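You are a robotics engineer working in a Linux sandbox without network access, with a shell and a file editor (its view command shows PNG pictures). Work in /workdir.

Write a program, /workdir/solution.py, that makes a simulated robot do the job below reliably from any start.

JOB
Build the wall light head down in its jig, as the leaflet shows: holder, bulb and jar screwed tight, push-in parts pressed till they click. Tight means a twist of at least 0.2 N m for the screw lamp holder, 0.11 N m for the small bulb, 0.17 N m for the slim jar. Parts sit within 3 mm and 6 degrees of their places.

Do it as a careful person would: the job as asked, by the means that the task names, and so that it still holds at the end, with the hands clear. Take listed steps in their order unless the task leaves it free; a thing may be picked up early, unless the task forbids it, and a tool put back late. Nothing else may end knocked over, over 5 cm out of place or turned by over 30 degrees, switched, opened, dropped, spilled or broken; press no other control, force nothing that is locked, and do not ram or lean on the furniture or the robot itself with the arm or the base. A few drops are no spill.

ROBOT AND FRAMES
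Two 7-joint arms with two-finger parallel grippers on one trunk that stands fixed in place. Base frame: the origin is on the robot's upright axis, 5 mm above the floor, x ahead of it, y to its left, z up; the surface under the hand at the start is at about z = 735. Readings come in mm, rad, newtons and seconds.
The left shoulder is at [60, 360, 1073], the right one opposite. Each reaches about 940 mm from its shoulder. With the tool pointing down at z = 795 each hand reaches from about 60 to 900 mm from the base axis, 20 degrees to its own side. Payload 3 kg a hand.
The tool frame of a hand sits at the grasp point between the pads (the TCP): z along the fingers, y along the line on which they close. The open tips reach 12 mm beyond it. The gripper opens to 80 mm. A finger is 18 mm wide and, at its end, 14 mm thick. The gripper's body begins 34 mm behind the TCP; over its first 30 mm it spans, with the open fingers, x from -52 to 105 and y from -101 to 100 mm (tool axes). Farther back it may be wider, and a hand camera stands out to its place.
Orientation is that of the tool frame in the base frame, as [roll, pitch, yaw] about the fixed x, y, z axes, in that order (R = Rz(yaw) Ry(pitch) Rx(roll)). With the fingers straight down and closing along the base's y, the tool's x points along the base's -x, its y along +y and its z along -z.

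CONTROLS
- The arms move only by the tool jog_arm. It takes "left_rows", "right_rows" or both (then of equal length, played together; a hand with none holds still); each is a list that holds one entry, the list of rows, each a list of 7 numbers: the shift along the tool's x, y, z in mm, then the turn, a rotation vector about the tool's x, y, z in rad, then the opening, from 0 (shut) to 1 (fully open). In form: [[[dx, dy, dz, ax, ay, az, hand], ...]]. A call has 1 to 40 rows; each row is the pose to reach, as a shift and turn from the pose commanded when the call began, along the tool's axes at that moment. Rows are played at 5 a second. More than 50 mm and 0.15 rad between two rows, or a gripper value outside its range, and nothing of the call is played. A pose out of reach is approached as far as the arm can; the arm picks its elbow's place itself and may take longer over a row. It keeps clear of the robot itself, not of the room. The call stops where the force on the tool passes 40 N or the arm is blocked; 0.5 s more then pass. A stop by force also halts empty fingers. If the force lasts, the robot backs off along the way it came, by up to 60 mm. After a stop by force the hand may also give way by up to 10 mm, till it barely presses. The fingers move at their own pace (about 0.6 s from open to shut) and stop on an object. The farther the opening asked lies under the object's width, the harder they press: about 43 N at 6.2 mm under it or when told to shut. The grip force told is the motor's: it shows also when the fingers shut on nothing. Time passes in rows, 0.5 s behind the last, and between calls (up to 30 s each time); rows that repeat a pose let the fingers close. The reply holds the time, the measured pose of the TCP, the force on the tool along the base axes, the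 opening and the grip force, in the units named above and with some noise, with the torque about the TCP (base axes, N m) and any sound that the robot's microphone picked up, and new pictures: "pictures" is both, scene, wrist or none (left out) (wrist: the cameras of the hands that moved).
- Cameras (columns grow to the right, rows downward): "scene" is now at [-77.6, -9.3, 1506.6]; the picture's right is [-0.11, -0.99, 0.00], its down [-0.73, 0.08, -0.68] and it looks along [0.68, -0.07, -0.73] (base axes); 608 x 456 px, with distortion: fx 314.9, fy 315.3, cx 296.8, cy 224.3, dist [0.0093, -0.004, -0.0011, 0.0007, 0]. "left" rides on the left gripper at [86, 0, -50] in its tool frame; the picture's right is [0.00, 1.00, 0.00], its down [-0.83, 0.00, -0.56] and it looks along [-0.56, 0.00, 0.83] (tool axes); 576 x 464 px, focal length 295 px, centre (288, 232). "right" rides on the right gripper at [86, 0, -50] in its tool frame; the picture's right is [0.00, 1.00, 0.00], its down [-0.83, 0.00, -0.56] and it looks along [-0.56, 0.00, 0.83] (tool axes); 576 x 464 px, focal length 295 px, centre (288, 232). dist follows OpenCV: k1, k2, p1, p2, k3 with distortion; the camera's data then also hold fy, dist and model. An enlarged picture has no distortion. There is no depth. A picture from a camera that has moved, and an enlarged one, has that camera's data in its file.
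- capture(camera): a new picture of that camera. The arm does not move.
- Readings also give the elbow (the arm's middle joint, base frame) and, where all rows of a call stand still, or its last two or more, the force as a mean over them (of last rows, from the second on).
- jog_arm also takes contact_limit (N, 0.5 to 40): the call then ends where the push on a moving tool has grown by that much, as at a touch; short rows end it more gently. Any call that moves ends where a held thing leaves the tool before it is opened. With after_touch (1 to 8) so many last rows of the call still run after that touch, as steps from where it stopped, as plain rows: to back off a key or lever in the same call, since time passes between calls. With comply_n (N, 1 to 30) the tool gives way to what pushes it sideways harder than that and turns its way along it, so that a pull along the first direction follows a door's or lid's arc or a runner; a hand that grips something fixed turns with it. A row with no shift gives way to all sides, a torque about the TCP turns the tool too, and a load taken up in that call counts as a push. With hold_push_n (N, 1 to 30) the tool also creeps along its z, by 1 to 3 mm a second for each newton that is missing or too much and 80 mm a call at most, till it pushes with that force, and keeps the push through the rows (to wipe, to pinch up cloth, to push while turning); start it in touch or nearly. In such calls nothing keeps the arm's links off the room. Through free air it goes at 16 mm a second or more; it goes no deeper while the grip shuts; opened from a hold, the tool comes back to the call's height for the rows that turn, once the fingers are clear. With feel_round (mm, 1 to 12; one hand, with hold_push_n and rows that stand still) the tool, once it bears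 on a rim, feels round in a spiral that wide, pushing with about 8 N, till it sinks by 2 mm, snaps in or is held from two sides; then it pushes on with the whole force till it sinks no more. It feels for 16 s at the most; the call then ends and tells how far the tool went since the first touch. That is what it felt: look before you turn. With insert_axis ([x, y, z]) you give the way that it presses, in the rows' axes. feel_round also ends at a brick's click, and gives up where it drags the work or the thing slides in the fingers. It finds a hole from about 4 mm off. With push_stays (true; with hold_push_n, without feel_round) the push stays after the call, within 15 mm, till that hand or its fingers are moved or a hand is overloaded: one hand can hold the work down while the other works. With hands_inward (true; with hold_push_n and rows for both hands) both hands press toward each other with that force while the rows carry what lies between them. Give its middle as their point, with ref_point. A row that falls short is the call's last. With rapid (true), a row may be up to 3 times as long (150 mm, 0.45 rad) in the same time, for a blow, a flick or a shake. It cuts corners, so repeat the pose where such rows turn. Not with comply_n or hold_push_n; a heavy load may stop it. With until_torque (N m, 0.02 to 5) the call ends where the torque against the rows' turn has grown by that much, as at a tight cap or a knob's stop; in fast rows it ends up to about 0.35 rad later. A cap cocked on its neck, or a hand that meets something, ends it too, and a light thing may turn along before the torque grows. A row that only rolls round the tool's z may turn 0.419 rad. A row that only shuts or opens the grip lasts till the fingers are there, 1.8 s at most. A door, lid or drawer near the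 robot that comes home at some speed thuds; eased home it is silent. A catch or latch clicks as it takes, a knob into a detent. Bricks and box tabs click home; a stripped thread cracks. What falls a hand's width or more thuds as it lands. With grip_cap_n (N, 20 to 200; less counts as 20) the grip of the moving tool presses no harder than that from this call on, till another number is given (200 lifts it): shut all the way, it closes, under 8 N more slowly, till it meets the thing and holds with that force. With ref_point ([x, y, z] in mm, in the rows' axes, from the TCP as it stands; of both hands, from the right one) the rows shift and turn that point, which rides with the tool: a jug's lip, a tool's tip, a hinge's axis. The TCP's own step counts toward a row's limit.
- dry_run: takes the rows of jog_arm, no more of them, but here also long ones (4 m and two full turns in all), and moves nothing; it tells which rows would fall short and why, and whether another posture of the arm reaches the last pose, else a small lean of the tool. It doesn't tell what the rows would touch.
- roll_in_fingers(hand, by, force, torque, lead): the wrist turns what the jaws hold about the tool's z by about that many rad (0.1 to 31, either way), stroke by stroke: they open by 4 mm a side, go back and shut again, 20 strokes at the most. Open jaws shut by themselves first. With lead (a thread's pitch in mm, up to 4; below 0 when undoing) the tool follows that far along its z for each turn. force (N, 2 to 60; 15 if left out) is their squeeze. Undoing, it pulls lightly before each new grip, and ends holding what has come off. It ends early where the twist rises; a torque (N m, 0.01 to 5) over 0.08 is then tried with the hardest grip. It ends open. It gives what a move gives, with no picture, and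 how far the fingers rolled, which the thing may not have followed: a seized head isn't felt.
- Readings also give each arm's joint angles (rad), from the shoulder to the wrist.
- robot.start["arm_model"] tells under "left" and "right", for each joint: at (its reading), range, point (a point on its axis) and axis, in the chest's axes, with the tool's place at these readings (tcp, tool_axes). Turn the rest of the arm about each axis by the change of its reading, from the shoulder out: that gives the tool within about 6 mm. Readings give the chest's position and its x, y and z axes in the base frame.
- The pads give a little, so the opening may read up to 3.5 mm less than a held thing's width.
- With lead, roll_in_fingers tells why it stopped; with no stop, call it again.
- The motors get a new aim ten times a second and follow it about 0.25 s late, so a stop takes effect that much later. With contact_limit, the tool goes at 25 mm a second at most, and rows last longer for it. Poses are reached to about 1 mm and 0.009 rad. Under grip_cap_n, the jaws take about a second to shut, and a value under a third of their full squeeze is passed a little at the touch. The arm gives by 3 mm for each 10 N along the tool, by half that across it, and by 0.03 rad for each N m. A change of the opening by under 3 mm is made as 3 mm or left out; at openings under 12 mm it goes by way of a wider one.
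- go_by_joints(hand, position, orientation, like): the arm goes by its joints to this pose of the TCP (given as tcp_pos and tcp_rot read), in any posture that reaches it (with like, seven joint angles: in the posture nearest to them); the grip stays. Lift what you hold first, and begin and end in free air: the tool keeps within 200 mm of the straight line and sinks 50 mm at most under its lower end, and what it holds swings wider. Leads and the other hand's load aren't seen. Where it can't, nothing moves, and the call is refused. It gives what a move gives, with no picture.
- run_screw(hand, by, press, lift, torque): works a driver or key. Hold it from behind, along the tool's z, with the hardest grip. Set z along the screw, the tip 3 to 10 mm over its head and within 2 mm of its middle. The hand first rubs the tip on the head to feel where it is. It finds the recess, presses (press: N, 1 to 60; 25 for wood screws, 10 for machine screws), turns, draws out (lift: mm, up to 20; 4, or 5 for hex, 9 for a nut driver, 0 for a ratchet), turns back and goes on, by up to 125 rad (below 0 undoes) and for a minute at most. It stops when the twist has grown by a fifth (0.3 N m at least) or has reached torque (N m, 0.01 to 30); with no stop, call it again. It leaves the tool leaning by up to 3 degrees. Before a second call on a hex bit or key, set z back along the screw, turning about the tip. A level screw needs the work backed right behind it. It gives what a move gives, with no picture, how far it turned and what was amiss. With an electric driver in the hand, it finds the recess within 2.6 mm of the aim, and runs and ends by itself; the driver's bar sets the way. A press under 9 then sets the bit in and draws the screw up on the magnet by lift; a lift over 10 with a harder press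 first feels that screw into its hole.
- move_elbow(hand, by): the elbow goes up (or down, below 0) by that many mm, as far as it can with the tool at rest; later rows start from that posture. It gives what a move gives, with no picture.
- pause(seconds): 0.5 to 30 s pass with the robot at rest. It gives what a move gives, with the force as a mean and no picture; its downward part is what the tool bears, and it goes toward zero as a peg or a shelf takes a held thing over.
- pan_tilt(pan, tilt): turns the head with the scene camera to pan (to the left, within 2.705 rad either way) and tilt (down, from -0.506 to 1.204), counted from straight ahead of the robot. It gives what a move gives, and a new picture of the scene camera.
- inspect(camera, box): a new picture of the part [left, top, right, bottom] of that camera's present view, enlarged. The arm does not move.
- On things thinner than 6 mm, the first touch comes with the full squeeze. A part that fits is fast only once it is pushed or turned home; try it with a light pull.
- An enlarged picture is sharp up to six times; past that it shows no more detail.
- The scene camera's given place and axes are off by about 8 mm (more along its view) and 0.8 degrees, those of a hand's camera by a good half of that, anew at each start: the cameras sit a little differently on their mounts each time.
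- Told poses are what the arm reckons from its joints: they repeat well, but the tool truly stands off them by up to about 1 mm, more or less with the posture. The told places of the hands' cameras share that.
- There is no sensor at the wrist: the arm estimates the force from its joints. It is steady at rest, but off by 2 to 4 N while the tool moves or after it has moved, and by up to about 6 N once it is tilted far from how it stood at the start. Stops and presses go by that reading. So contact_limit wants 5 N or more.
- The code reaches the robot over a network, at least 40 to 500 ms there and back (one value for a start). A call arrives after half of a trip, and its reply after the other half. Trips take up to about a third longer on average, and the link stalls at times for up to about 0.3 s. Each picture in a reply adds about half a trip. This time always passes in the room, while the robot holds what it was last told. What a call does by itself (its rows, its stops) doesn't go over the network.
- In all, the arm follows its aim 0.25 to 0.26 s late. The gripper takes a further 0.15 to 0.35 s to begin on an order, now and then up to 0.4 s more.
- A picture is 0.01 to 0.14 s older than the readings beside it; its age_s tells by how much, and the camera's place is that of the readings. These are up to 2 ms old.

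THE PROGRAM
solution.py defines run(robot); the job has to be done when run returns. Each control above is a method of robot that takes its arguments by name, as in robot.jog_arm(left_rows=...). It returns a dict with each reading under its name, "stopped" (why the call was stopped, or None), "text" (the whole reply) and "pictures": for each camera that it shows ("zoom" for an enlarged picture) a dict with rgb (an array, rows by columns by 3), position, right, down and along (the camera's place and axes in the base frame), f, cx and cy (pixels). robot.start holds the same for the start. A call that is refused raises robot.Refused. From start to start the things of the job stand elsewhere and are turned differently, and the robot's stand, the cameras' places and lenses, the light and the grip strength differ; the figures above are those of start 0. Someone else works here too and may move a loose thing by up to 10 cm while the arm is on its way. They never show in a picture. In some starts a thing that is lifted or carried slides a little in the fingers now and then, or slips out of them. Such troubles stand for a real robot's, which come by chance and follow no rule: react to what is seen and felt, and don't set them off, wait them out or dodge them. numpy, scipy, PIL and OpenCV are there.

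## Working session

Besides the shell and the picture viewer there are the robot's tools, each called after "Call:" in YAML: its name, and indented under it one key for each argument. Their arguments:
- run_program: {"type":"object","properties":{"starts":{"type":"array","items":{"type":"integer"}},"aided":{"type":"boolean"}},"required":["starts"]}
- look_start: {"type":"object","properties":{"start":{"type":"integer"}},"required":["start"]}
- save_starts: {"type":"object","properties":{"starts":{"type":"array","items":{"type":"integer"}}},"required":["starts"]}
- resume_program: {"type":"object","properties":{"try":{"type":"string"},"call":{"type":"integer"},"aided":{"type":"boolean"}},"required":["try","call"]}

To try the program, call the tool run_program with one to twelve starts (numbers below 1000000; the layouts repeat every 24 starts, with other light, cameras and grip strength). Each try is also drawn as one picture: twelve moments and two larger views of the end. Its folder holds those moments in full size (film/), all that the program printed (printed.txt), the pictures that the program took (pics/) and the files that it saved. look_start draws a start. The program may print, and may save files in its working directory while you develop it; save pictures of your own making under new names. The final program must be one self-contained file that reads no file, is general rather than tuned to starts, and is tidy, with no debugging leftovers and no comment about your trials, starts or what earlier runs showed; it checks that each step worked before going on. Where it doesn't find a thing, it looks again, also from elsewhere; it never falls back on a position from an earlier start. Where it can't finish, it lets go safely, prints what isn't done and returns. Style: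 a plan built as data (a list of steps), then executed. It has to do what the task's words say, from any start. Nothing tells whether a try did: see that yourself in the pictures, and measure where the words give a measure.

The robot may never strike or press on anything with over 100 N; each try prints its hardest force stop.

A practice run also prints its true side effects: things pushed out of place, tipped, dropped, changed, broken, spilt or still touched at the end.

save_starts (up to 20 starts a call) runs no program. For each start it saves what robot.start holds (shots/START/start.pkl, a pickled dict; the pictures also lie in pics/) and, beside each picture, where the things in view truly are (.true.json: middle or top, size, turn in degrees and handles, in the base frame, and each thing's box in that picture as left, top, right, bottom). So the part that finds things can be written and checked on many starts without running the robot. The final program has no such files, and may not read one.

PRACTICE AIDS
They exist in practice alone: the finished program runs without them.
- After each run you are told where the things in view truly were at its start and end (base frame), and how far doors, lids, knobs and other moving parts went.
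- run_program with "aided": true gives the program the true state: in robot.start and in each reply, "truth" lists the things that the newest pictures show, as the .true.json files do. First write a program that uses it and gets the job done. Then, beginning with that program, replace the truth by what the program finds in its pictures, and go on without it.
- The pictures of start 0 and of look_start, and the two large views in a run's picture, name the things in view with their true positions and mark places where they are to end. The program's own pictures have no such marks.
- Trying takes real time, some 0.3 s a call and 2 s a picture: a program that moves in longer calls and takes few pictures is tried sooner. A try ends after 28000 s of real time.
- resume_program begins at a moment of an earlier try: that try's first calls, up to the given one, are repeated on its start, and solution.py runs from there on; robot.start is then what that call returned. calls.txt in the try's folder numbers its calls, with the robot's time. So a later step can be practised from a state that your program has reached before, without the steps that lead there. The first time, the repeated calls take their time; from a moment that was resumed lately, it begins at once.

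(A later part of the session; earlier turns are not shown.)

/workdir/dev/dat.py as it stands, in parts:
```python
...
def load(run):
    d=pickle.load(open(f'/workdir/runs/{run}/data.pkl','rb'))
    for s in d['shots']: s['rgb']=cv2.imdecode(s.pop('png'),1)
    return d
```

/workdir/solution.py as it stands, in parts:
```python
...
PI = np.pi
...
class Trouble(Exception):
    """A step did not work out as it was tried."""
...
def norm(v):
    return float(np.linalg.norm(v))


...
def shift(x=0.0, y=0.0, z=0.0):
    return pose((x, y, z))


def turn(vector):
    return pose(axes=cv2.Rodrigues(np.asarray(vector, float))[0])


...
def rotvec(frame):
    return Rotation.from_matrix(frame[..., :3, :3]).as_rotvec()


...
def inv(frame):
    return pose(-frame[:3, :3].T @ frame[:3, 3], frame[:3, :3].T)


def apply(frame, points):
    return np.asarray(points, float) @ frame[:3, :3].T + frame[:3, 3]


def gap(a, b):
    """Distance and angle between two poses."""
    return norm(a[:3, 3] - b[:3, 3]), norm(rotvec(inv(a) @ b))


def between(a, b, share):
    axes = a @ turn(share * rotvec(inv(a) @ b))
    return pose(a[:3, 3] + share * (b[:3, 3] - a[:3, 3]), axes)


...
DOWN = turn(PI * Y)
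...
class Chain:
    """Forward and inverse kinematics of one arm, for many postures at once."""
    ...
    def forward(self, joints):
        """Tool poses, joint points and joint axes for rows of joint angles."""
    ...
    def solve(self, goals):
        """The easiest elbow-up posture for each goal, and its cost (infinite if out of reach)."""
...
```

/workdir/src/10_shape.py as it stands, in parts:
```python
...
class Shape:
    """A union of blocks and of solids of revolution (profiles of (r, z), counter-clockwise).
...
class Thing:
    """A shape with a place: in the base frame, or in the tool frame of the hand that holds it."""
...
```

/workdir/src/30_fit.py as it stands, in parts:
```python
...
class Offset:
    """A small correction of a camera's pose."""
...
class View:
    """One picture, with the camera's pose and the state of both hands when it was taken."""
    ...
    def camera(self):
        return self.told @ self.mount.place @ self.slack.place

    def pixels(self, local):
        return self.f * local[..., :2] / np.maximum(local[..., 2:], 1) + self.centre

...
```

```bash
cd /workdir && cat dev/mot0.py dev/e2.py dev/lab.py dev/dat.py dev/m1.py dev/m2.py dev/mont.py tools_truth.py; ls runs; ls start0/pics; cat runs/009_start1/calls.txt | head -20
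```

```text
import pickle, time, os
class Arm:
    def __init__(s,bot,name):
        s.bot=bot; s.name=name; st=bot.state
        s.chain=Chain(st['arm_model'][name],pose(st['chest position'],Rotation.from_matrix(np.array(st['chest axes']).T).as_matrix()))
        s.aim=s.pose; s.opening=80.
    @property
    def pose(s): return pose(s.bot.state[s.name+'_tcp_pos'],Rotation.from_euler('xyz',s.bot.state[s.name+'_tcp_rot']).as_matrix())
    @property
    def joints(s): return np.array(s.bot.state[s.name+'_joint angles'])
    def rows(s,poses):
        b=inv(s.aim)
        return [[[*map(float,(b@p)[:3,3]),*map(float,rotvec(b@p)),s.opening/80] for p in poses]]
    def play(s,poses,**k):
        for i in range(0,len(poses),40):
            part=poses[i:i+40]
            r=s.bot.call('jog_arm',**{s.name+'_rows':s.rows(part)},**k); s.aim=part[-1]
            if r['stopped'] or gap(s.aim,s.pose)[0]>4 or gap(s.aim,s.pose)[1]>0.04:
                print('SHORT',s.name,r['stopped'],gap(s.aim,s.pose),extra(r)); s.aim=s.pose; break
        return r
    def line(s,goal,step=45,**k):
        d,a=gap(s.aim,goal); n=int(max(1,np.ceil(d/step),np.ceil(a/0.14)))
        return s.play([between(s.aim,goal,(i+1)/n) for i in range(n)],**k)
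    def go(s,goal,**k):
        q,c=s.chain.solve(goal)
        if not np.isfinite(c[0]): print('unreachable',goal[:3,3]); return None
        u=np.linspace(0,1,200)[:,None]
        T=s.chain.forward(s.joints+(q[0]-s.joints)*u)[0]
        T[:,:3,3]=s.aim[:3,3]+(goal[:3,3]-s.aim[:3,3])*u; T[-1]=goal
        out=[];last=s.aim
        for a,b in zip(T[:-1],T[1:]):
            d,an=gap(last,b)
            if d>48 or an>0.14: out.append(a); last=a
        return s.play(out+[goal],**k)
def extra(r):
    return {k:v for k,v in r.items() if not (k.startswith(('left_','right_','chest','head')) or k in('t','text','pictures','truth','stopped') or 'joints allow' in k)}
class Bot:
    def __init__(s,robot):
        s.robot=robot; s.state=dict(robot.start); s.left=Arm(s,'left'); s.right=Arm(s,'right'); s.shots=[]
    def call(s,name,**k):
        r=getattr(s.robot,name)(**k); s.state.update(r); return r
CAM=pose([86,0,-50],np.array([[0,1,0],[-0.8265,0,-0.5629],[-0.5629,0,0.8265]]).T)
def shot(b,arm,box,tag):
    r=b.call('capture',camera=arm.name) if box is None else b.call('inspect',camera=arm.name,box=[int(v) for v in box])
    p=dict(list(r['pictures'].values())[0]); p['png']=cv2.imencode('.png',p.pop('rgb'))[1]
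    p.update(hand=arm.name,tool=arm.pose,tag=tag,box=box,joints=arm.joints,width=b.state[arm.name+'_grip_width']); b.shots.append(p)
def zoom_on(b,arm,c,rad,tag):
    q=apply(inv(arm.pose@CAM),c)
    if q[2]<40: return
    u,v=288+295*q[0]/q[2],232+295*q[1]/q[2]; h=max(39,295*rad/q[2]*norm(q)/q[2]+5); w=h*576/464
    if u<0.6*h or u>576-0.6*h or v<0.6*h or v>464-0.6*h: return
    if h>230: return shot(b,arm,None,tag)
    u=np.clip(u,w,576-w); v=np.clip(v,h,464-h)
    shot(b,arm,[u-w,v-h,u+w,v+h],tag)
def cam_pose(eye,yaw,tilt):
    R=turn(yaw*Z)@turn(tilt*Y)@DOWN
    return pose(np.array(eye)-R[:3,:3]@CAM[:3,3],R)
def run(robot):
    b=Bot(robot); L,R=b.left,b.right
    tr=robot.start['truth']; T={t['name']:t for t in tr}
    jig=np.array(T['lamp jig']['centre']); z0=jig[2]-49
    items=[(t['name']+str(i),np.array(t['centre']),0.5*norm(t['size'])*0.85) for i,t in enumerate(tr)]
    wp=pose(T['wall plate']['centre'],turn((T['wall plate']['yaw']+90)*DEG*Z))
    for i,y in enumerate((15,60,130,190)): items.append((f'seat{i}',apply(wp,[-105,y,-42]),38))
    hd=pose(T['cone hood']['centre'],turn((T['cone hood']['yaw']+90)*DEG*Z))
    items.append(('bulbseat',apply(hd,[-200,-145,-65]),35))
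    R.go(pose([400,-450,1100],DOWN))
    for arm,sg in ((L,1),(R,-1)):
        mine=[i for i in items if sg*(i[1][1]-jig[1])>10]
        c=np.mean([i[1] for i in mine],axis=0)
        for yaw,tilt,back,h in ((0,0,150,300),(-1.4,0,150,280),(1.4,0,150,280),(0,0.5,20,300),(0,-0.45,270,220),(-sg*2.6,0.2,70,280)):
            if arm.go(cam_pose([jig[0]-back*np.cos(yaw),jig[1]-back*np.sin(yaw),z0+h],yaw,tilt)) is None: continue
            b.call('pause',seconds=0.5); zoom_on(b,arm,jig,110,'lamp jig0')
        for yaw,tilt,back,h in ((0,0,220,300),(-1.4,0,220,300),(1.4,0,220,300),(0,0.5,40,340),(0,0.2,-30,330),(0,-0.4,330,200),(-sg*0.9,-0.45,330,200),(sg*0.9,-0.45,330,200),(-sg*2.7,0.1,160,300)):
            if arm.go(cam_pose([c[0]-back*np.cos(yaw),c[1]-back*np.sin(yaw),z0+300],yaw,tilt)) is None: continue
            arm.line(shift(z=h-300)@arm.aim)
            b.call('pause',seconds=0.5); shot(b,arm,None,'full')
            for n,p,rad in mine: zoom_on(b,arm,p,rad,n)
            arm.line(shift(z=300-h)@arm.aim)
        arm.go(pose([400,sg*450,1100],DOWN))
        for w in (80,40,0):
            arm.opening=w; arm.line(arm.aim); b.call('pause',seconds=0.5); shot(b,arm,[100,162,476,464] if w else [213,290,363,410],'fingers')
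    pickle.dump(dict(shots=b.shots,truth=tr),open('data.pkl','wb')); print(len(b.shots))
import os
os.environ['OPENBLAS_NUM_THREADS']='1'
exec(open('/workdir/dev/dat.py').read())
import time
for f in sorted(glob.glob('/workdir/src/[0-4]*.py')): exec(compile(open(f).read(),f,'exec'))
FING=Shape(Block(BLACK,(-10,10),(-1,15),(-7,13)),Block(WHITE,(-11,11),(6,27),(-36,-6)))
def views_of(d):
    mounts={h:Offset() for h in('left','right')}; slacks={}; out=[]
    for i,s in enumerate(d['shots']):
        key=(s['hand'],tuple(np.round(s['position']/8)))
        key=next((k for k in slacks if k[0]==s['hand'] and norm(np.array(k[1])-s['position'])<2),(s['hand'],tuple(s['position'])))
        hands=[Thing('f',FING,turn(a*Z)@shift(y=s['width']/2),s['hand']) for a in(0,PI)]
        v=View(s,mounts[s['hand']],slacks.setdefault(key,Offset()),{s['hand']:s['tool']},hands); v.tag=s['tag']; v.hand=s['hand']; v.i=i; out.append(v)
    return out,mounts
def overlay(v,things,others=(),gamma=0.75,up=1,crop=None):
    im=(255*(v.rgb[...,::-1]/255)**gamma).astype('uint8')
    if up!=1: im=cv2.resize(im,None,fx=up,fy=up,interpolation=cv2.INTER_CUBIC)
    im=np.ascontiguousarray(im); allp=[]
    for t in things:
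        p,n=v.contour(t,[o for o in [*things,*others] if o is not t],2000)
        for q in v.project(apply(t.at(v.tools),p)):
            q=(q+0.5)*up-0.5; allp.append(q); cv2.circle(im,(int(q[0]*16),int(q[1]*16)),10,(0,255,0),-1,cv2.LINE_AA,4)
    if crop and allp:
        a=np.array(allp); c=(a.min(0)+a.max(0))/2; h=(a.max(0)-a.min(0)).max()*0.6
        s=crop/(2*h); im=cv2.warpAffine(im,np.array([[s,0,crop/2-s*c[0]],[0,s,crop/2-s*c[1]]]),(crop,crop))
    im=np.ascontiguousarray(im[::-1,::-1]); cv2.putText(im,str(getattr(v,'i','')),(3,18),0,0.6,(0,255,255),2)
    return im
def slacks(views): return {v.slack:SLACK for v in views}
def edge_report(views,thing,others=(),reach=1.5,minn=12):
    """per circle / line: least-squares shift of the edge"""
    groups={}; sh=thing.shape
    for v in views:
        m=match(v,thing,others,reach,3000)
        if not m: continue
        miss,local=misses(m)
        push=np.column_stack([m.normals,-(m.normals*local[:,:2]).sum(1)/local[:,2]])*v.f/local[:,2:]
        own=push@(inv(v.camera)@thing.at(v.tools))[:3,:3]; k=np.linalg.norm(own,axis=1); own/=k[:,None]; miss=miss/k
        for p,g,e,c in zip(m.points,own,miss,m.clear):
            if c<0.4: continue
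            key=None
            for x,y,r0,z0,r1,z1,_ in sh.cones:
                r=np.hypot(p[0]-x,p[1]-y); o=unit([p[0]-x,p[1]-y,0])
                if abs(r-r0)+abs(p[2]-z0)<1e-4: key=f'rim@{x:g},{y:g} r{r0:g} z{z0:g}'; row=[g@o,g[2],g[0]*(x!=0),g[1]*(x!=0)]; break
                if z1>p[2]>z0 and abs(r-r0-(r1-r0)*(p[2]-z0)/(z1-z0))<1e-4: key=f'side@{x:g},{y:g} r{r0:g} z{z0:g}'; row=[g@o,0,g[0]*(x!=0),g[1]*(x!=0)]
            if key is None:
                j=np.abs(sh.edges[:,:3]-p).sum(1).argmin(); t=sh.edges[j,3:6]
                if abs(t).max()<0.9999: key='mark'; row=[g@np.cross(t,Z),0,g[0],g[1]]
                else: key='line '+','.join('*' if abs(a)>0.5 else f'{b:g}' for a,b in zip(t,p)); row=[*(g*(1-abs(t))),0]
            groups.setdefault(key,[]).append((*row,-e))
    out=[]
    for k,g in sorted(groups.items()):
        g=np.array(g)
        if len(g)<minn: continue
        A,b=g[:,:4],g[:,4]; w=np.ones(len(b))
        for it in range(12):
            x=np.linalg.solve(A.T@(A*w[:,None])+0.01*w.sum()*np.eye(4),A.T@(w*b)); w=1/(1+((A@x-b)/0.15)**2)
        out.append(f"{k} n{len(g)}: {' '.join(f'{a:.2f}' for a in (x[:3] if k[0]=='l' else x if abs(x[2:]).sum() else x[:2]))} e{np.median(abs(A@x-b)):.2f}")
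    print(thing.name,' | '.join(out))
def true_place(t,shape,mid=None):
    R=turn(t['yaw']*DEG*Z); return pose(t['centre'],R)@pose(-np.array(shape.middle if mid is None else mid))
LONG={'hood':'cone hood','disc':'centring disc','spacer':'spacer tube','lid':'drilled lid','holder':'screw lamp holder','sleeve':'sealing sleeve','pipe':'bracket pipe','connector':'lever connector','cover':'bracket cover','plate':'wall plate','bulb':'small bulb','jar':'slim jar','collar':'trim collar','jig':'lamp jig'}
def calibrated(r):
    d=load(f'009_start{r}'); V,M=views_of(d); cal=pickle.load(open('/workdir/dev/cal.pkl','rb'))
    for h in M: M[h].place=cal[r][h]
    return d,V
def fit_truth(name,t,vs):
    sh=SHAPES[name]; best=None
    for a in ([0] if t['tilt']<1 else np.arange(4)*PI/2):
      for roll in ([0,PI/2] if name=='connector' and t['tilt'] else [0]):
        R=turn((t['yaw']*DEG+a)*Z)@turn(t['tilt']*DEG*X)@turn((roll-a)*Z)
        th=Thing(name,sh,pose(t['centre'],R)@pose(-sh.middle))
        s=fit(vs,[th],{th:leeway(3,0.1,1,0.1 if t['tilt'] else 1e-4)},reaches=(4,3,2,1.5))[0]
        if best is None or s>best[0]: best=(s,th)
    th=best[1]
    s=fit(vs,[th],{th:leeway(3,0.1,1,0.1 if t['tilt'] else 1e-4),**slacks(vs)},reaches=(1.5,1,0.7))[0]
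    return s,th
def rectify(v,place,o,ax,ay,rx,ry,scale,tick=10,gamma=0.6):
    xs=np.arange(rx[0],rx[1],1/scale); ys=np.arange(ry[1],ry[0],-1/scale)
    P=np.array(o,float)+xs[None,:,None]*np.array(ax)+ys[:,None,None]*np.array(ay)
    im=cv2.remap(v.rgb[...,::-1],v.project(apply(place,P)).astype('f4'),None,cv2.INTER_CUBIC)
    im=np.ascontiguousarray((255*(im/255)**gamma).astype('uint8'))
    for x in np.arange(np.ceil(rx[0]/tick)*tick,rx[1],tick):
        u=int(round((x-rx[0])*scale)); cv2.putText(im,f'{x:g}',(u-8,12),0,0.4,(0,255,255),1)
        for y in np.arange(np.ceil(ry[0]/tick)*tick,ry[1],tick):
            w=int(round((ry[1]-y)*scale)); cv2.circle(im,(u,w),1,(0,0,255),-1); cv2.putText(im,f'{y:g}',(0,w+4),0,0.4,(0,255,255),1)
    return im
import pickle,cv2,numpy as np,sys,glob
sys.path.insert(0,'/workdir/dev')
from mont import mont
np.set_printoptions(precision=2,suppress=True,linewidth=170)
def load(run):
    d=pickle.load(open(f'/workdir/runs/{run}/data.pkl','rb'))
    for s in d['shots']: s['rgb']=cv2.imdecode(s.pop('png'),1)
    return d
exec(open('/workdir/dev/lab.py').read())
cal={}
for r in (1,15,23):
    d=load(f'009_start{r}'); V,M=views_of(d)
    jig=Thing('jig',JIG,true_place(d['truth'][0],JIG,(10,0,49)))
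    vs=[v for v in V if v.tag=='lamp jig0']
    fit(vs,[jig],{jig:leeway(5,0.05,5,0.002),**{m:leeway(4,0.01) for m in M.values()}},reaches=(12,8,6,4,3,2))
    print(fit(vs,[jig],{jig:leeway(5,0.05,5,0.0002),**{m:leeway(40,0.01) for m in M.values()},**slacks(vs)},reaches=(3,2,1,0.5),most=400))
    for m in M.values(): print(m.place[:3,3],rotvec(m.place)/DEG)
    print(apply(jig.place,(10,0,49)),heading(jig.place)/DEG,d['truth'][0]['centre'], np.std([v.slack.place[:3,3] for v in vs],axis=0),1000*np.std([rotvec(v.slack.place) for v in vs],axis=0))
    if 0: edge_report(vs,jig,reach=1.5,minn=30)
    cal[r]={h:m.place for h,m in M.items()}
pickle.dump(cal,open('dev/cal.pkl','wb'))
raise SystemExit
for tag in ('small bulb','slim jar','trim collar','screw lamp','bracket cover','cone hood'):
  l=[]
  for r in (15,1,23):
    d=load(f'009_start{r}')
    c=[(abs(unit(np.array([t['centre'] for t in d['truth'] if t['name'].startswith(tag)][0])-s['position'])[2]),i) for i,s in enumerate(d['shots']) if s['tag'].startswith(tag)]
    for _,i in sorted(c)[:2]:
        im=np.ascontiguousarray(d['shots'][i]['rgb'][::-1,::-1,::-1]); im=(255*(im/255)**0.7).astype('uint8'); cv2.putText(im,f'{r}:{i}',(5,35),0,1.2,(0,255,255),2); l.append(im)
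  ims+=l[:6]
mont(ims,6,'v/a.png',w=320)
exec(open('/workdir/dev/lab.py').read())
r=int(sys.argv[1]); d,V=calibrated(r); ims=[]; n=int(os.environ.get('N',3)); C=int(os.environ.get('C',320))
for name in sys.argv[2:]:
    i,t=[(i,t) for i,t in enumerate(d['truth']) if t['name']==LONG[name]][-1]
    vs=[v for v in V if v.tag==t['name']+str(i)]
    for v in vs: v.slack.place=np.eye(4)
    s,th=fit_truth(name,t,vs); print('==',round(s,2),th.middle-t['centre'],end=' ')
    edge_report(vs,th,minn=25,reach=2)
    vs.sort(key=lambda v:abs(unit(th.middle-v.camera[:3,3])@th.place[:3,2]))
    ims+=[overlay(vs[k],[th],crop=C) for k in np.linspace(0,len(vs)-1,n).astype(int)]
mont(ims,1920//C,'v/a.png')
import sys,cv2,numpy as np
def mont(ims,cols,out,w=None):
    ims=[cv2.imread(i) if isinstance(i,str) else i for i in ims]
    if w: ims=[cv2.resize(i,(w,int(i.shape[0]*w/i.shape[1])),interpolation=cv2.INTER_AREA) for i in ims]
    H=max(i.shape[0] for i in ims);W=max(i.shape[1] for i in ims)
    rows=(len(ims)+cols-1)//cols
    M=np.zeros((rows*H,cols*W,3),np.uint8)
    for k,i in enumerate(ims):
        if i.ndim==2: i=cv2.cvtColor(i,cv2.COLOR_GRAY2BGR)
        M[k//cols*H:k//cols*H+i.shape[0],k%cols*W:k%cols*W+i.shape[1]]=i
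    cv2.imwrite(out,M)
if __name__=='__main__':
    out=sys.argv[1];cols=int(sys.argv[2]);fs=sys.argv[3:]
    rot=False;w=None
    while fs[0].startswith('-'):
        if fs[0]=='-r': rot=True
        else: w=int(fs[0][1:])
        fs=fs[1:]
    ims=[]
    for f in fs:
        i=cv2.imread(f)
        if rot: i=np.ascontiguousarray(i[::-1,::-1])
        cv2.putText(i,'/'.join(f.split('/')[-3::2]),(3,14),0,0.5,(0,255,255),1)
        ims.append(i)
    mont(ims,cols,out,w)
import json,glob
def truth(s):
    out=[]
    for c in ['scene','left','right']:
        for t in json.load(open(f'shots/{s}/pics/000_{c}.true.json'))['things']:
            if not any(o['name']==t['name'] and o['centre']==t['centre'] for o in out): out.append(t)
    return out
if __name__=='__main__':
    names={}
    for s in range(24):
        for t in truth(s): names.setdefault(t['name'],[]).append((s,t))
    for n,l in names.items():
        print(n, set(tuple(t['size']) for s,t in l), set(k for s,t in l for k in t)-{'name','centre','size','yaw','tilt','foot_top_z','box'})
        print('   '+' '.join(f"{s}:({t['centre'][0]:.0f},{t['centre'][1]:.0f},{t['centre'][2]:.0f})y{t['yaw']:.0f}t{t['tilt']}" for s,t in l))
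002_start1
004_start0
005_start0
006_start0
007_start0
007_start1
007_start2
007_start3
008_start0
009_start1
009_start15
009_start23
000_left.json
000_left.png
000_right.json
000_right.png
000_scene.json
000_scene.png
1 1.0 s jog_arm
2 2.1 s jog_arm
3 3.2 s pause
4 3.4 s inspect
5 6.3 s jog_arm
6 7.5 s pause
7 7.6 s inspect
8 12.9 s jog_arm
9 14.0 s pause
10 14.2 s inspect
11 17.1 s jog_arm
12 18.3 s pause
13 18.4 s inspect
14 21.7 s jog_arm
15 22.8 s pause
16 23.0 s inspect
17 27.9 s jog_arm
18 29.0 s pause
19 29.1 s inspect
20 34.0 s jog_arm
```

View /workdir/start0/pics/000_scene.png

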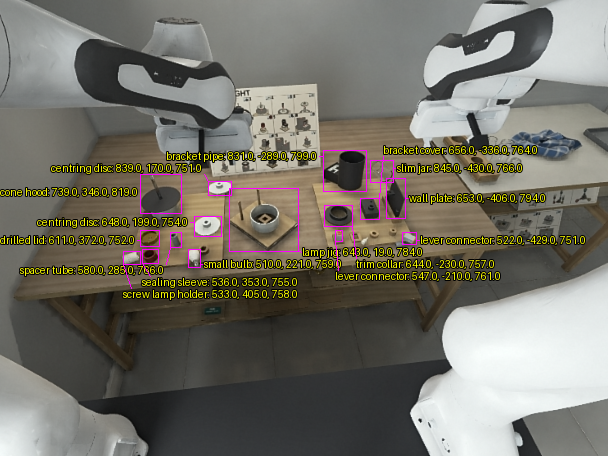

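```bash
cd /workdir && cat > /tmp/a.py <<'E'
exec(open('/workdir/dev/dat.py').read())
d=load('009_start1')
for s in d['shots'][6:11]:
    print(s['tag'],s['box'],{k:(np.round(v,4) if k not in('rgb',) else v.shape) for k,v in s.items() if k in('position','along','right','f','cx','cy','rgb','age_s')})
print(d['shots'][6].keys())
E
python3 /tmp/a.py; ls runs/009_start1/pics | head -5; du -sh runs; df -h /workdir | tail -1
```

```text
full None {'position': array([ 273.1,  231.3, 1048.7]), 'right': array([-0.,  1.,  0.]), 'along': array([ 0.56,  0.  , -0.83]), 'f': np.float64(294.6), 'cx': np.float64(288.0), 'cy': np.float64(232.0), 'age_s': np.float64(0.079), 'rgb': (464, 576, 3)}
cone hood1 [np.float64(243.52325825800722), np.float64(269.30435743876376), np.float64(470.54077449358215), np.float64(452.17957885075464)] {'position': array([ 273.1,  231.3, 1048.7]), 'right': array([-0.,  1.,  0.]), 'along': array([ 0.56,  0.  , -0.83]), 'f': np.float64(747.0), 'cx': np.float64(114.3), 'cy': np.float64(-93.8), 'age_s': np.float64(0.088), 'rgb': (464, 576, 3)}
centring disc2 [np.float64(212.30131166809295), np.float64(319.7279712179459), np.float64(309.1288978749895), np.float64(397.7279712179459)] {'position': array([ 273.1,  231.3, 1048.7]), 'right': array([-0.,  1.,  0.]), 'along': array([ 0.56,  0.  , -0.83]), 'f': np.float64(1749.6), 'cx': np.float64(451.3), 'cy': np.float64(-516.2), 'age_s': np.float64(0.08), 'rgb': (464, 576, 3)}
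centring disc3 [np.float64(187.85943079860732), np.float64(255.54493832150547), np.float64(296.6787807712822), np.float64(343.2049702439381)] {'position': array([ 273.1,  231.3, 1048.7]), 'right': array([-0.,  1.,  0.]), 'along': array([ 0.56,  0.  , -0.83]), 'f': np.float64(1553.5), 'cx': np.float64(533.2), 'cy': np.float64(-121.3), 'age_s': np.float64(0.085), 'rgb': (464, 576, 3)}
spacer tube4 [np.float64(222.5500755706768), np.float64(173.46269266451296), np.float64(319.37766177757334), np.float64(251.46269266451296)] {'position': array([ 273.1,  231.3, 1048.7]), 'right': array([-0.,  1.,  0.]), 'along': array([ 0.56,  0.  , -0.83]), 'f': np.float64(1749.6), 'cx': np.float64(391.9), 'cy': np.float64(350.8), 'age_s': np.float64(0.091), 'rgb': (464, 576, 3)}
dict_keys(['position', 'right', 'down', 'along', 'f', 'cx', 'cy', 'age_s', 'hand', 'tool', 'tag', 'box', 'joints', 'width', 'rgb'])
000_left.json
000_left.png
000_right.json
000_right.png
000_scene.json
409M	runs
/dev/vda        252G  1.9G   80G   3% /
```

```bash
cd /workdir && cat > src/50_arm.py <<'E'


# ---------------------------------------------------------------- the arms

PALM = Shape(Block(WHITE, (-22, 22), (-101, 101), (-64, -34)), Block(WHITE, (-32, 32), (-103, 103), (-108, -64)),
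             Block(BLACK, (-53, -22), (-16, 16), (-80, -42)), Block(BLACK, (70, 106), (-22, 22), (-82, -38)),
             Block(BLACK, (30, 95), (-20, 20), (-115, -78)),
             Lathe(WHITE, [(0, -260), (48, -260), (48, -108), (0, -108)]), step=5)
FINGER = Shape(Block(BLACK, (-9, 9), (0, 14), (-6, 12)), Block(WHITE, (-10.5, 10.5), (3, 20), (-18, -6)),
               Block(WHITE, (-10.5, 10.5), (6, 26), (-34, -18)), step=2)
WIDEST = 80.0
ROW_SHIFT, ROW_TURN = 45.0, 0.14


def divide(start, goal, step=ROW_SHIFT, angle=ROW_TURN):
    """Evenly spaced poses on the straight way from start to goal."""
    count = int(np.ceil(max(np.divide(gap(start, goal), (step, angle)).max(), 1)))
    return [between(start, goal, (k + 1) / count) for k in range(count)]


class Rig:
    """The robot with its newest readings."""

    def __init__(self, robot):
        self.robot, self.state = robot, dict(robot.start)
        self.left, self.right = self.arms = Arm(self, "left", 1), Arm(self, "right", -1)
        self.left.other, self.right.other = self.right, self.left

    def call(self, control, **arguments):
        try:
            reply = getattr(self.robot, control)(**arguments)
        except self.robot.Refused as refusal:
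            raise Trouble(f"{control} was refused: {refusal}") from refusal
        self.state.update(reply)
        return reply

    @property
    def tools(self):
        return {arm.name: arm.pose for arm in self.arms}


class Arm:
    """One arm with its gripper and its camera."""

    def __init__(self, rig, name, side):
        self.rig, self.name, self.side = rig, name, side
        chest = pose(rig.state["chest position"], Rotation.from_matrix(np.array(rig.state["chest axes"]).T).as_matrix())
        self.chain = Chain(rig.state["arm_model"][name], chest)
        self.opening, self.other, self.mount = WIDEST, None, Offset()
        self.first = View(rig.state["pictures"][name], self.mount, Offset(), {}, [])
        self.told = inv(self.pose) @ self.first.told

    def read(self, key):
        return np.array(self.rig.state[f"{self.name}_{key}"], float)

    @property
    def pose(self):
        return pose(self.read("tcp_pos"), Rotation.from_euler("xyz", self.read("tcp_rot")).as_matrix())

    @property
    def joints(self):
        return self.read("joint angles")

    @property
    def width(self):
        return float(self.read("grip_width"))

    def hand(self, width=None):
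        """The palm and the fingers, as things in the tool frame."""
        aside = shift(y=(self.width if width is None else width) / 2)
        return [Thing("palm", PALM, pose(), self.name), Thing("finger", FINGER, aside, self.name),
                Thing("finger", FINGER, turn(PI * Z) @ aside, self.name)]

    def aimed(self, eye, bearing, tilt):
        """The tool pose that puts the camera at eye, facing the bearing; tilt makes it look more steeply down."""
        axes = turn(bearing * Z) @ turn(tilt * Y) @ DOWN
        return pose(eye - axes[:3, :3] @ self.told[:3, 3], axes)

    def play(self, poses, **options):
        """Moves through the poses; returns the last reply."""
        for first in range(0, len(poses), 40):
            steps = [inv(self.pose) @ goal for goal in poses[first:first + 40]]
            rows = [[*step[:3, 3].tolist(), *rotvec(step).tolist(), float(self.opening / WIDEST)] for step in steps]
            reply = self.rig.call("jog_arm", **{f"{self.name}_rows": [rows]}, **options)
            if reply["stopped"]:
                break
        return reply

    def follow(self, poses, **options):
        reply = self.play(poses, **options)
        if reply["stopped"] or (np.array(gap(self.pose, poses[-1])) > (15, 0.1)).any():
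            raise Trouble(f"the {self.name} hand fell short: {reply['stopped']}")

    def sweep(self, goal):
        """Poses and postures on a straight line to goal, turning the way round that the joints allow."""
        joints, cost = self.chain.solve(goal)
        if np.isinf(cost[0]):
            raise Trouble(f"the {self.name} hand cannot reach there")
        shares = np.linspace(0, 1, 25)[1:, None]
        postures = self.joints + shares * (joints - self.joints)
        poses = self.chain.forward(postures)[0]
        poses[:, :3, 3] = self.pose[:3, 3] + shares * (goal - self.pose)[:3, 3]
        poses[-1] = goal
        return poses, postures

    def view(self, picture):
        hands = [part for arm in self.rig.arms for part in arm.hand()]
        return View(picture, self.mount, Offset(), self.rig.tools, hands)

    def enlarge(self, box):
        return self.rig.call("inspect", camera=self.name, box=[int(edge) for edge in box])["pictures"]["zoom"]

    def overview(self):
        """All that the camera sees, put together from four enlarged quarters."""
        half = self.first.size // 2
        tiles = [[self.enlarge([*half * (i, j), *half * (i + 1, j + 1)]) for i in (0, 1)] for j in (0, 1)]
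        return self.view({**tiles[0][0], "rgb": np.vstack([np.hstack([tile["rgb"] for tile in row]) for row in tiles])})

    def close_up(self, point, radius):
        """An enlarged picture of the surroundings of a point."""
        local = apply(inv(self.pose @ self.told @ self.mount.place), point)
        size = self.first.size
        half = size * np.clip(self.first.f * radius * norm(local) / max(local[2], 1) ** 2 / size[1], 1 / 11.5, 0.5)
        middle = np.clip(self.first.pixels(local), half, size - half)
        return self.view(self.enlarge([*middle - half, *middle + half]))
E
cat > dev/e3.py <<'E'

import pickle
def thin(start,poses):
    fine=[p for a,b in zip([start,*poses],poses) for p in divide(a,b,8,0.025)]
    out=[start]
    for a,b in zip(fine,fine[1:]):
        if (np.array(gap(out[-1],b))>(ROW_SHIFT,ROW_TURN)).any(): out.append(a)
    return out[1:]+[fine[-1]]
def go(arm,goal):
    try: arm.follow(thin(arm.pose,list(arm.sweep(goal)[0]))+[goal])
    except Trouble as t: print(t,goal[:3,3].round()); return False
    return True
def run(robot):
    rig=Rig(robot); tr=robot.start['truth']; jig=np.array(tr[0]['centre']); z0=735; out=[]
    def keep(arm,tag):
        v=arm.overview()
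        out.append(dict(png=cv2.imencode('.png',v.rgb)[1],told=v.told,f=v.f,centre=v.centre,tools=v.tools,widths={a.name:a.width for a in rig.arms},hand=arm.name,tag=tag))
    for arm in rig.arms: go(arm,arm.aimed(np.array([450,arm.side*400,z0+390]),0,0.35))
    for arm in rig.arms:
        s=arm.side
        keep(arm,'A')
        if go(arm,arm.aimed(np.array([610,s*300,z0+390]),0,0.15)): keep(arm,'B')
        if go(arm,arm.aimed(np.array([420,s*120,z0+390]),0,0.3)): keep(arm,'C')
        for k,(yaw,tilt,back,h) in enumerate(((0,0.5,20,330),(0,-0.45,270,240),(s*1.4,0,150,300),(-s*1.4,0,150,300),(-s*2.6,0.2,70,300))):
            if go(arm,arm.aimed(np.array([jig[0]-back*np.cos(yaw),jig[1]-back*np.sin(yaw),jig[2]-49+h]),yaw,tilt)): keep(arm,f'J{k}')
        go(arm,arm.aimed(np.array([450,arm.side*400,z0+390]),0,0.35))
    pickle.dump(dict(shots=out,truth=tr),open('data.pkl','wb')); print(len(out),rig.state['t'])
E
cat src/[0-5]*.py dev/e3.py > solution.py; python3 -c "import solution"; python3 - <<'E'
import pickle,numpy as np
for s in range(0,24,2):
    d=pickle.load(open(f'/workdir/shots/{s}/start.pkl','rb')); print(s,d['left_tcp_pos'],d['right_tcp_pos'],end=' | ')
E
```

```text
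0 [559.8, 119.0, 1055.9] [533.4, -438.9, 1073.9] | 2 [537.4, -6.0, 1051.3] [518.7, -451.5, 1021.5] | 4 [407.6, 45.4, 1099.0] [420.6, -461.9, 1041.3] | 6 [638.4, 167.1, 1084.0] [495.4, -306.2, 1095.6] | 8 [648.3, 246.7, 1010.5] [624.6, -248.5, 1012.0] | 10 [507.7, 226.0, 1067.5] [545.1, -212.2, 1081.6] | 12 [519.0, 115.3, 1064.0] [514.3, -316.4, 1096.1] | 14 [406.1, 59.2, 1060.5] [423.2, -293.8, 983.1] | 16 [478.4, -80.5, 1062.8] [471.2, -474.4, 1014.5] | 18 [678.5, 169.4, 998.2] [500.1, -369.1, 1018.6] | 20 [508.2, 193.1, 1091.8] [463.6, -236.4, 993.9] | 22 [504.7, 127.4, 1000.2] [524.3, -340.5, 979.4] | 
```

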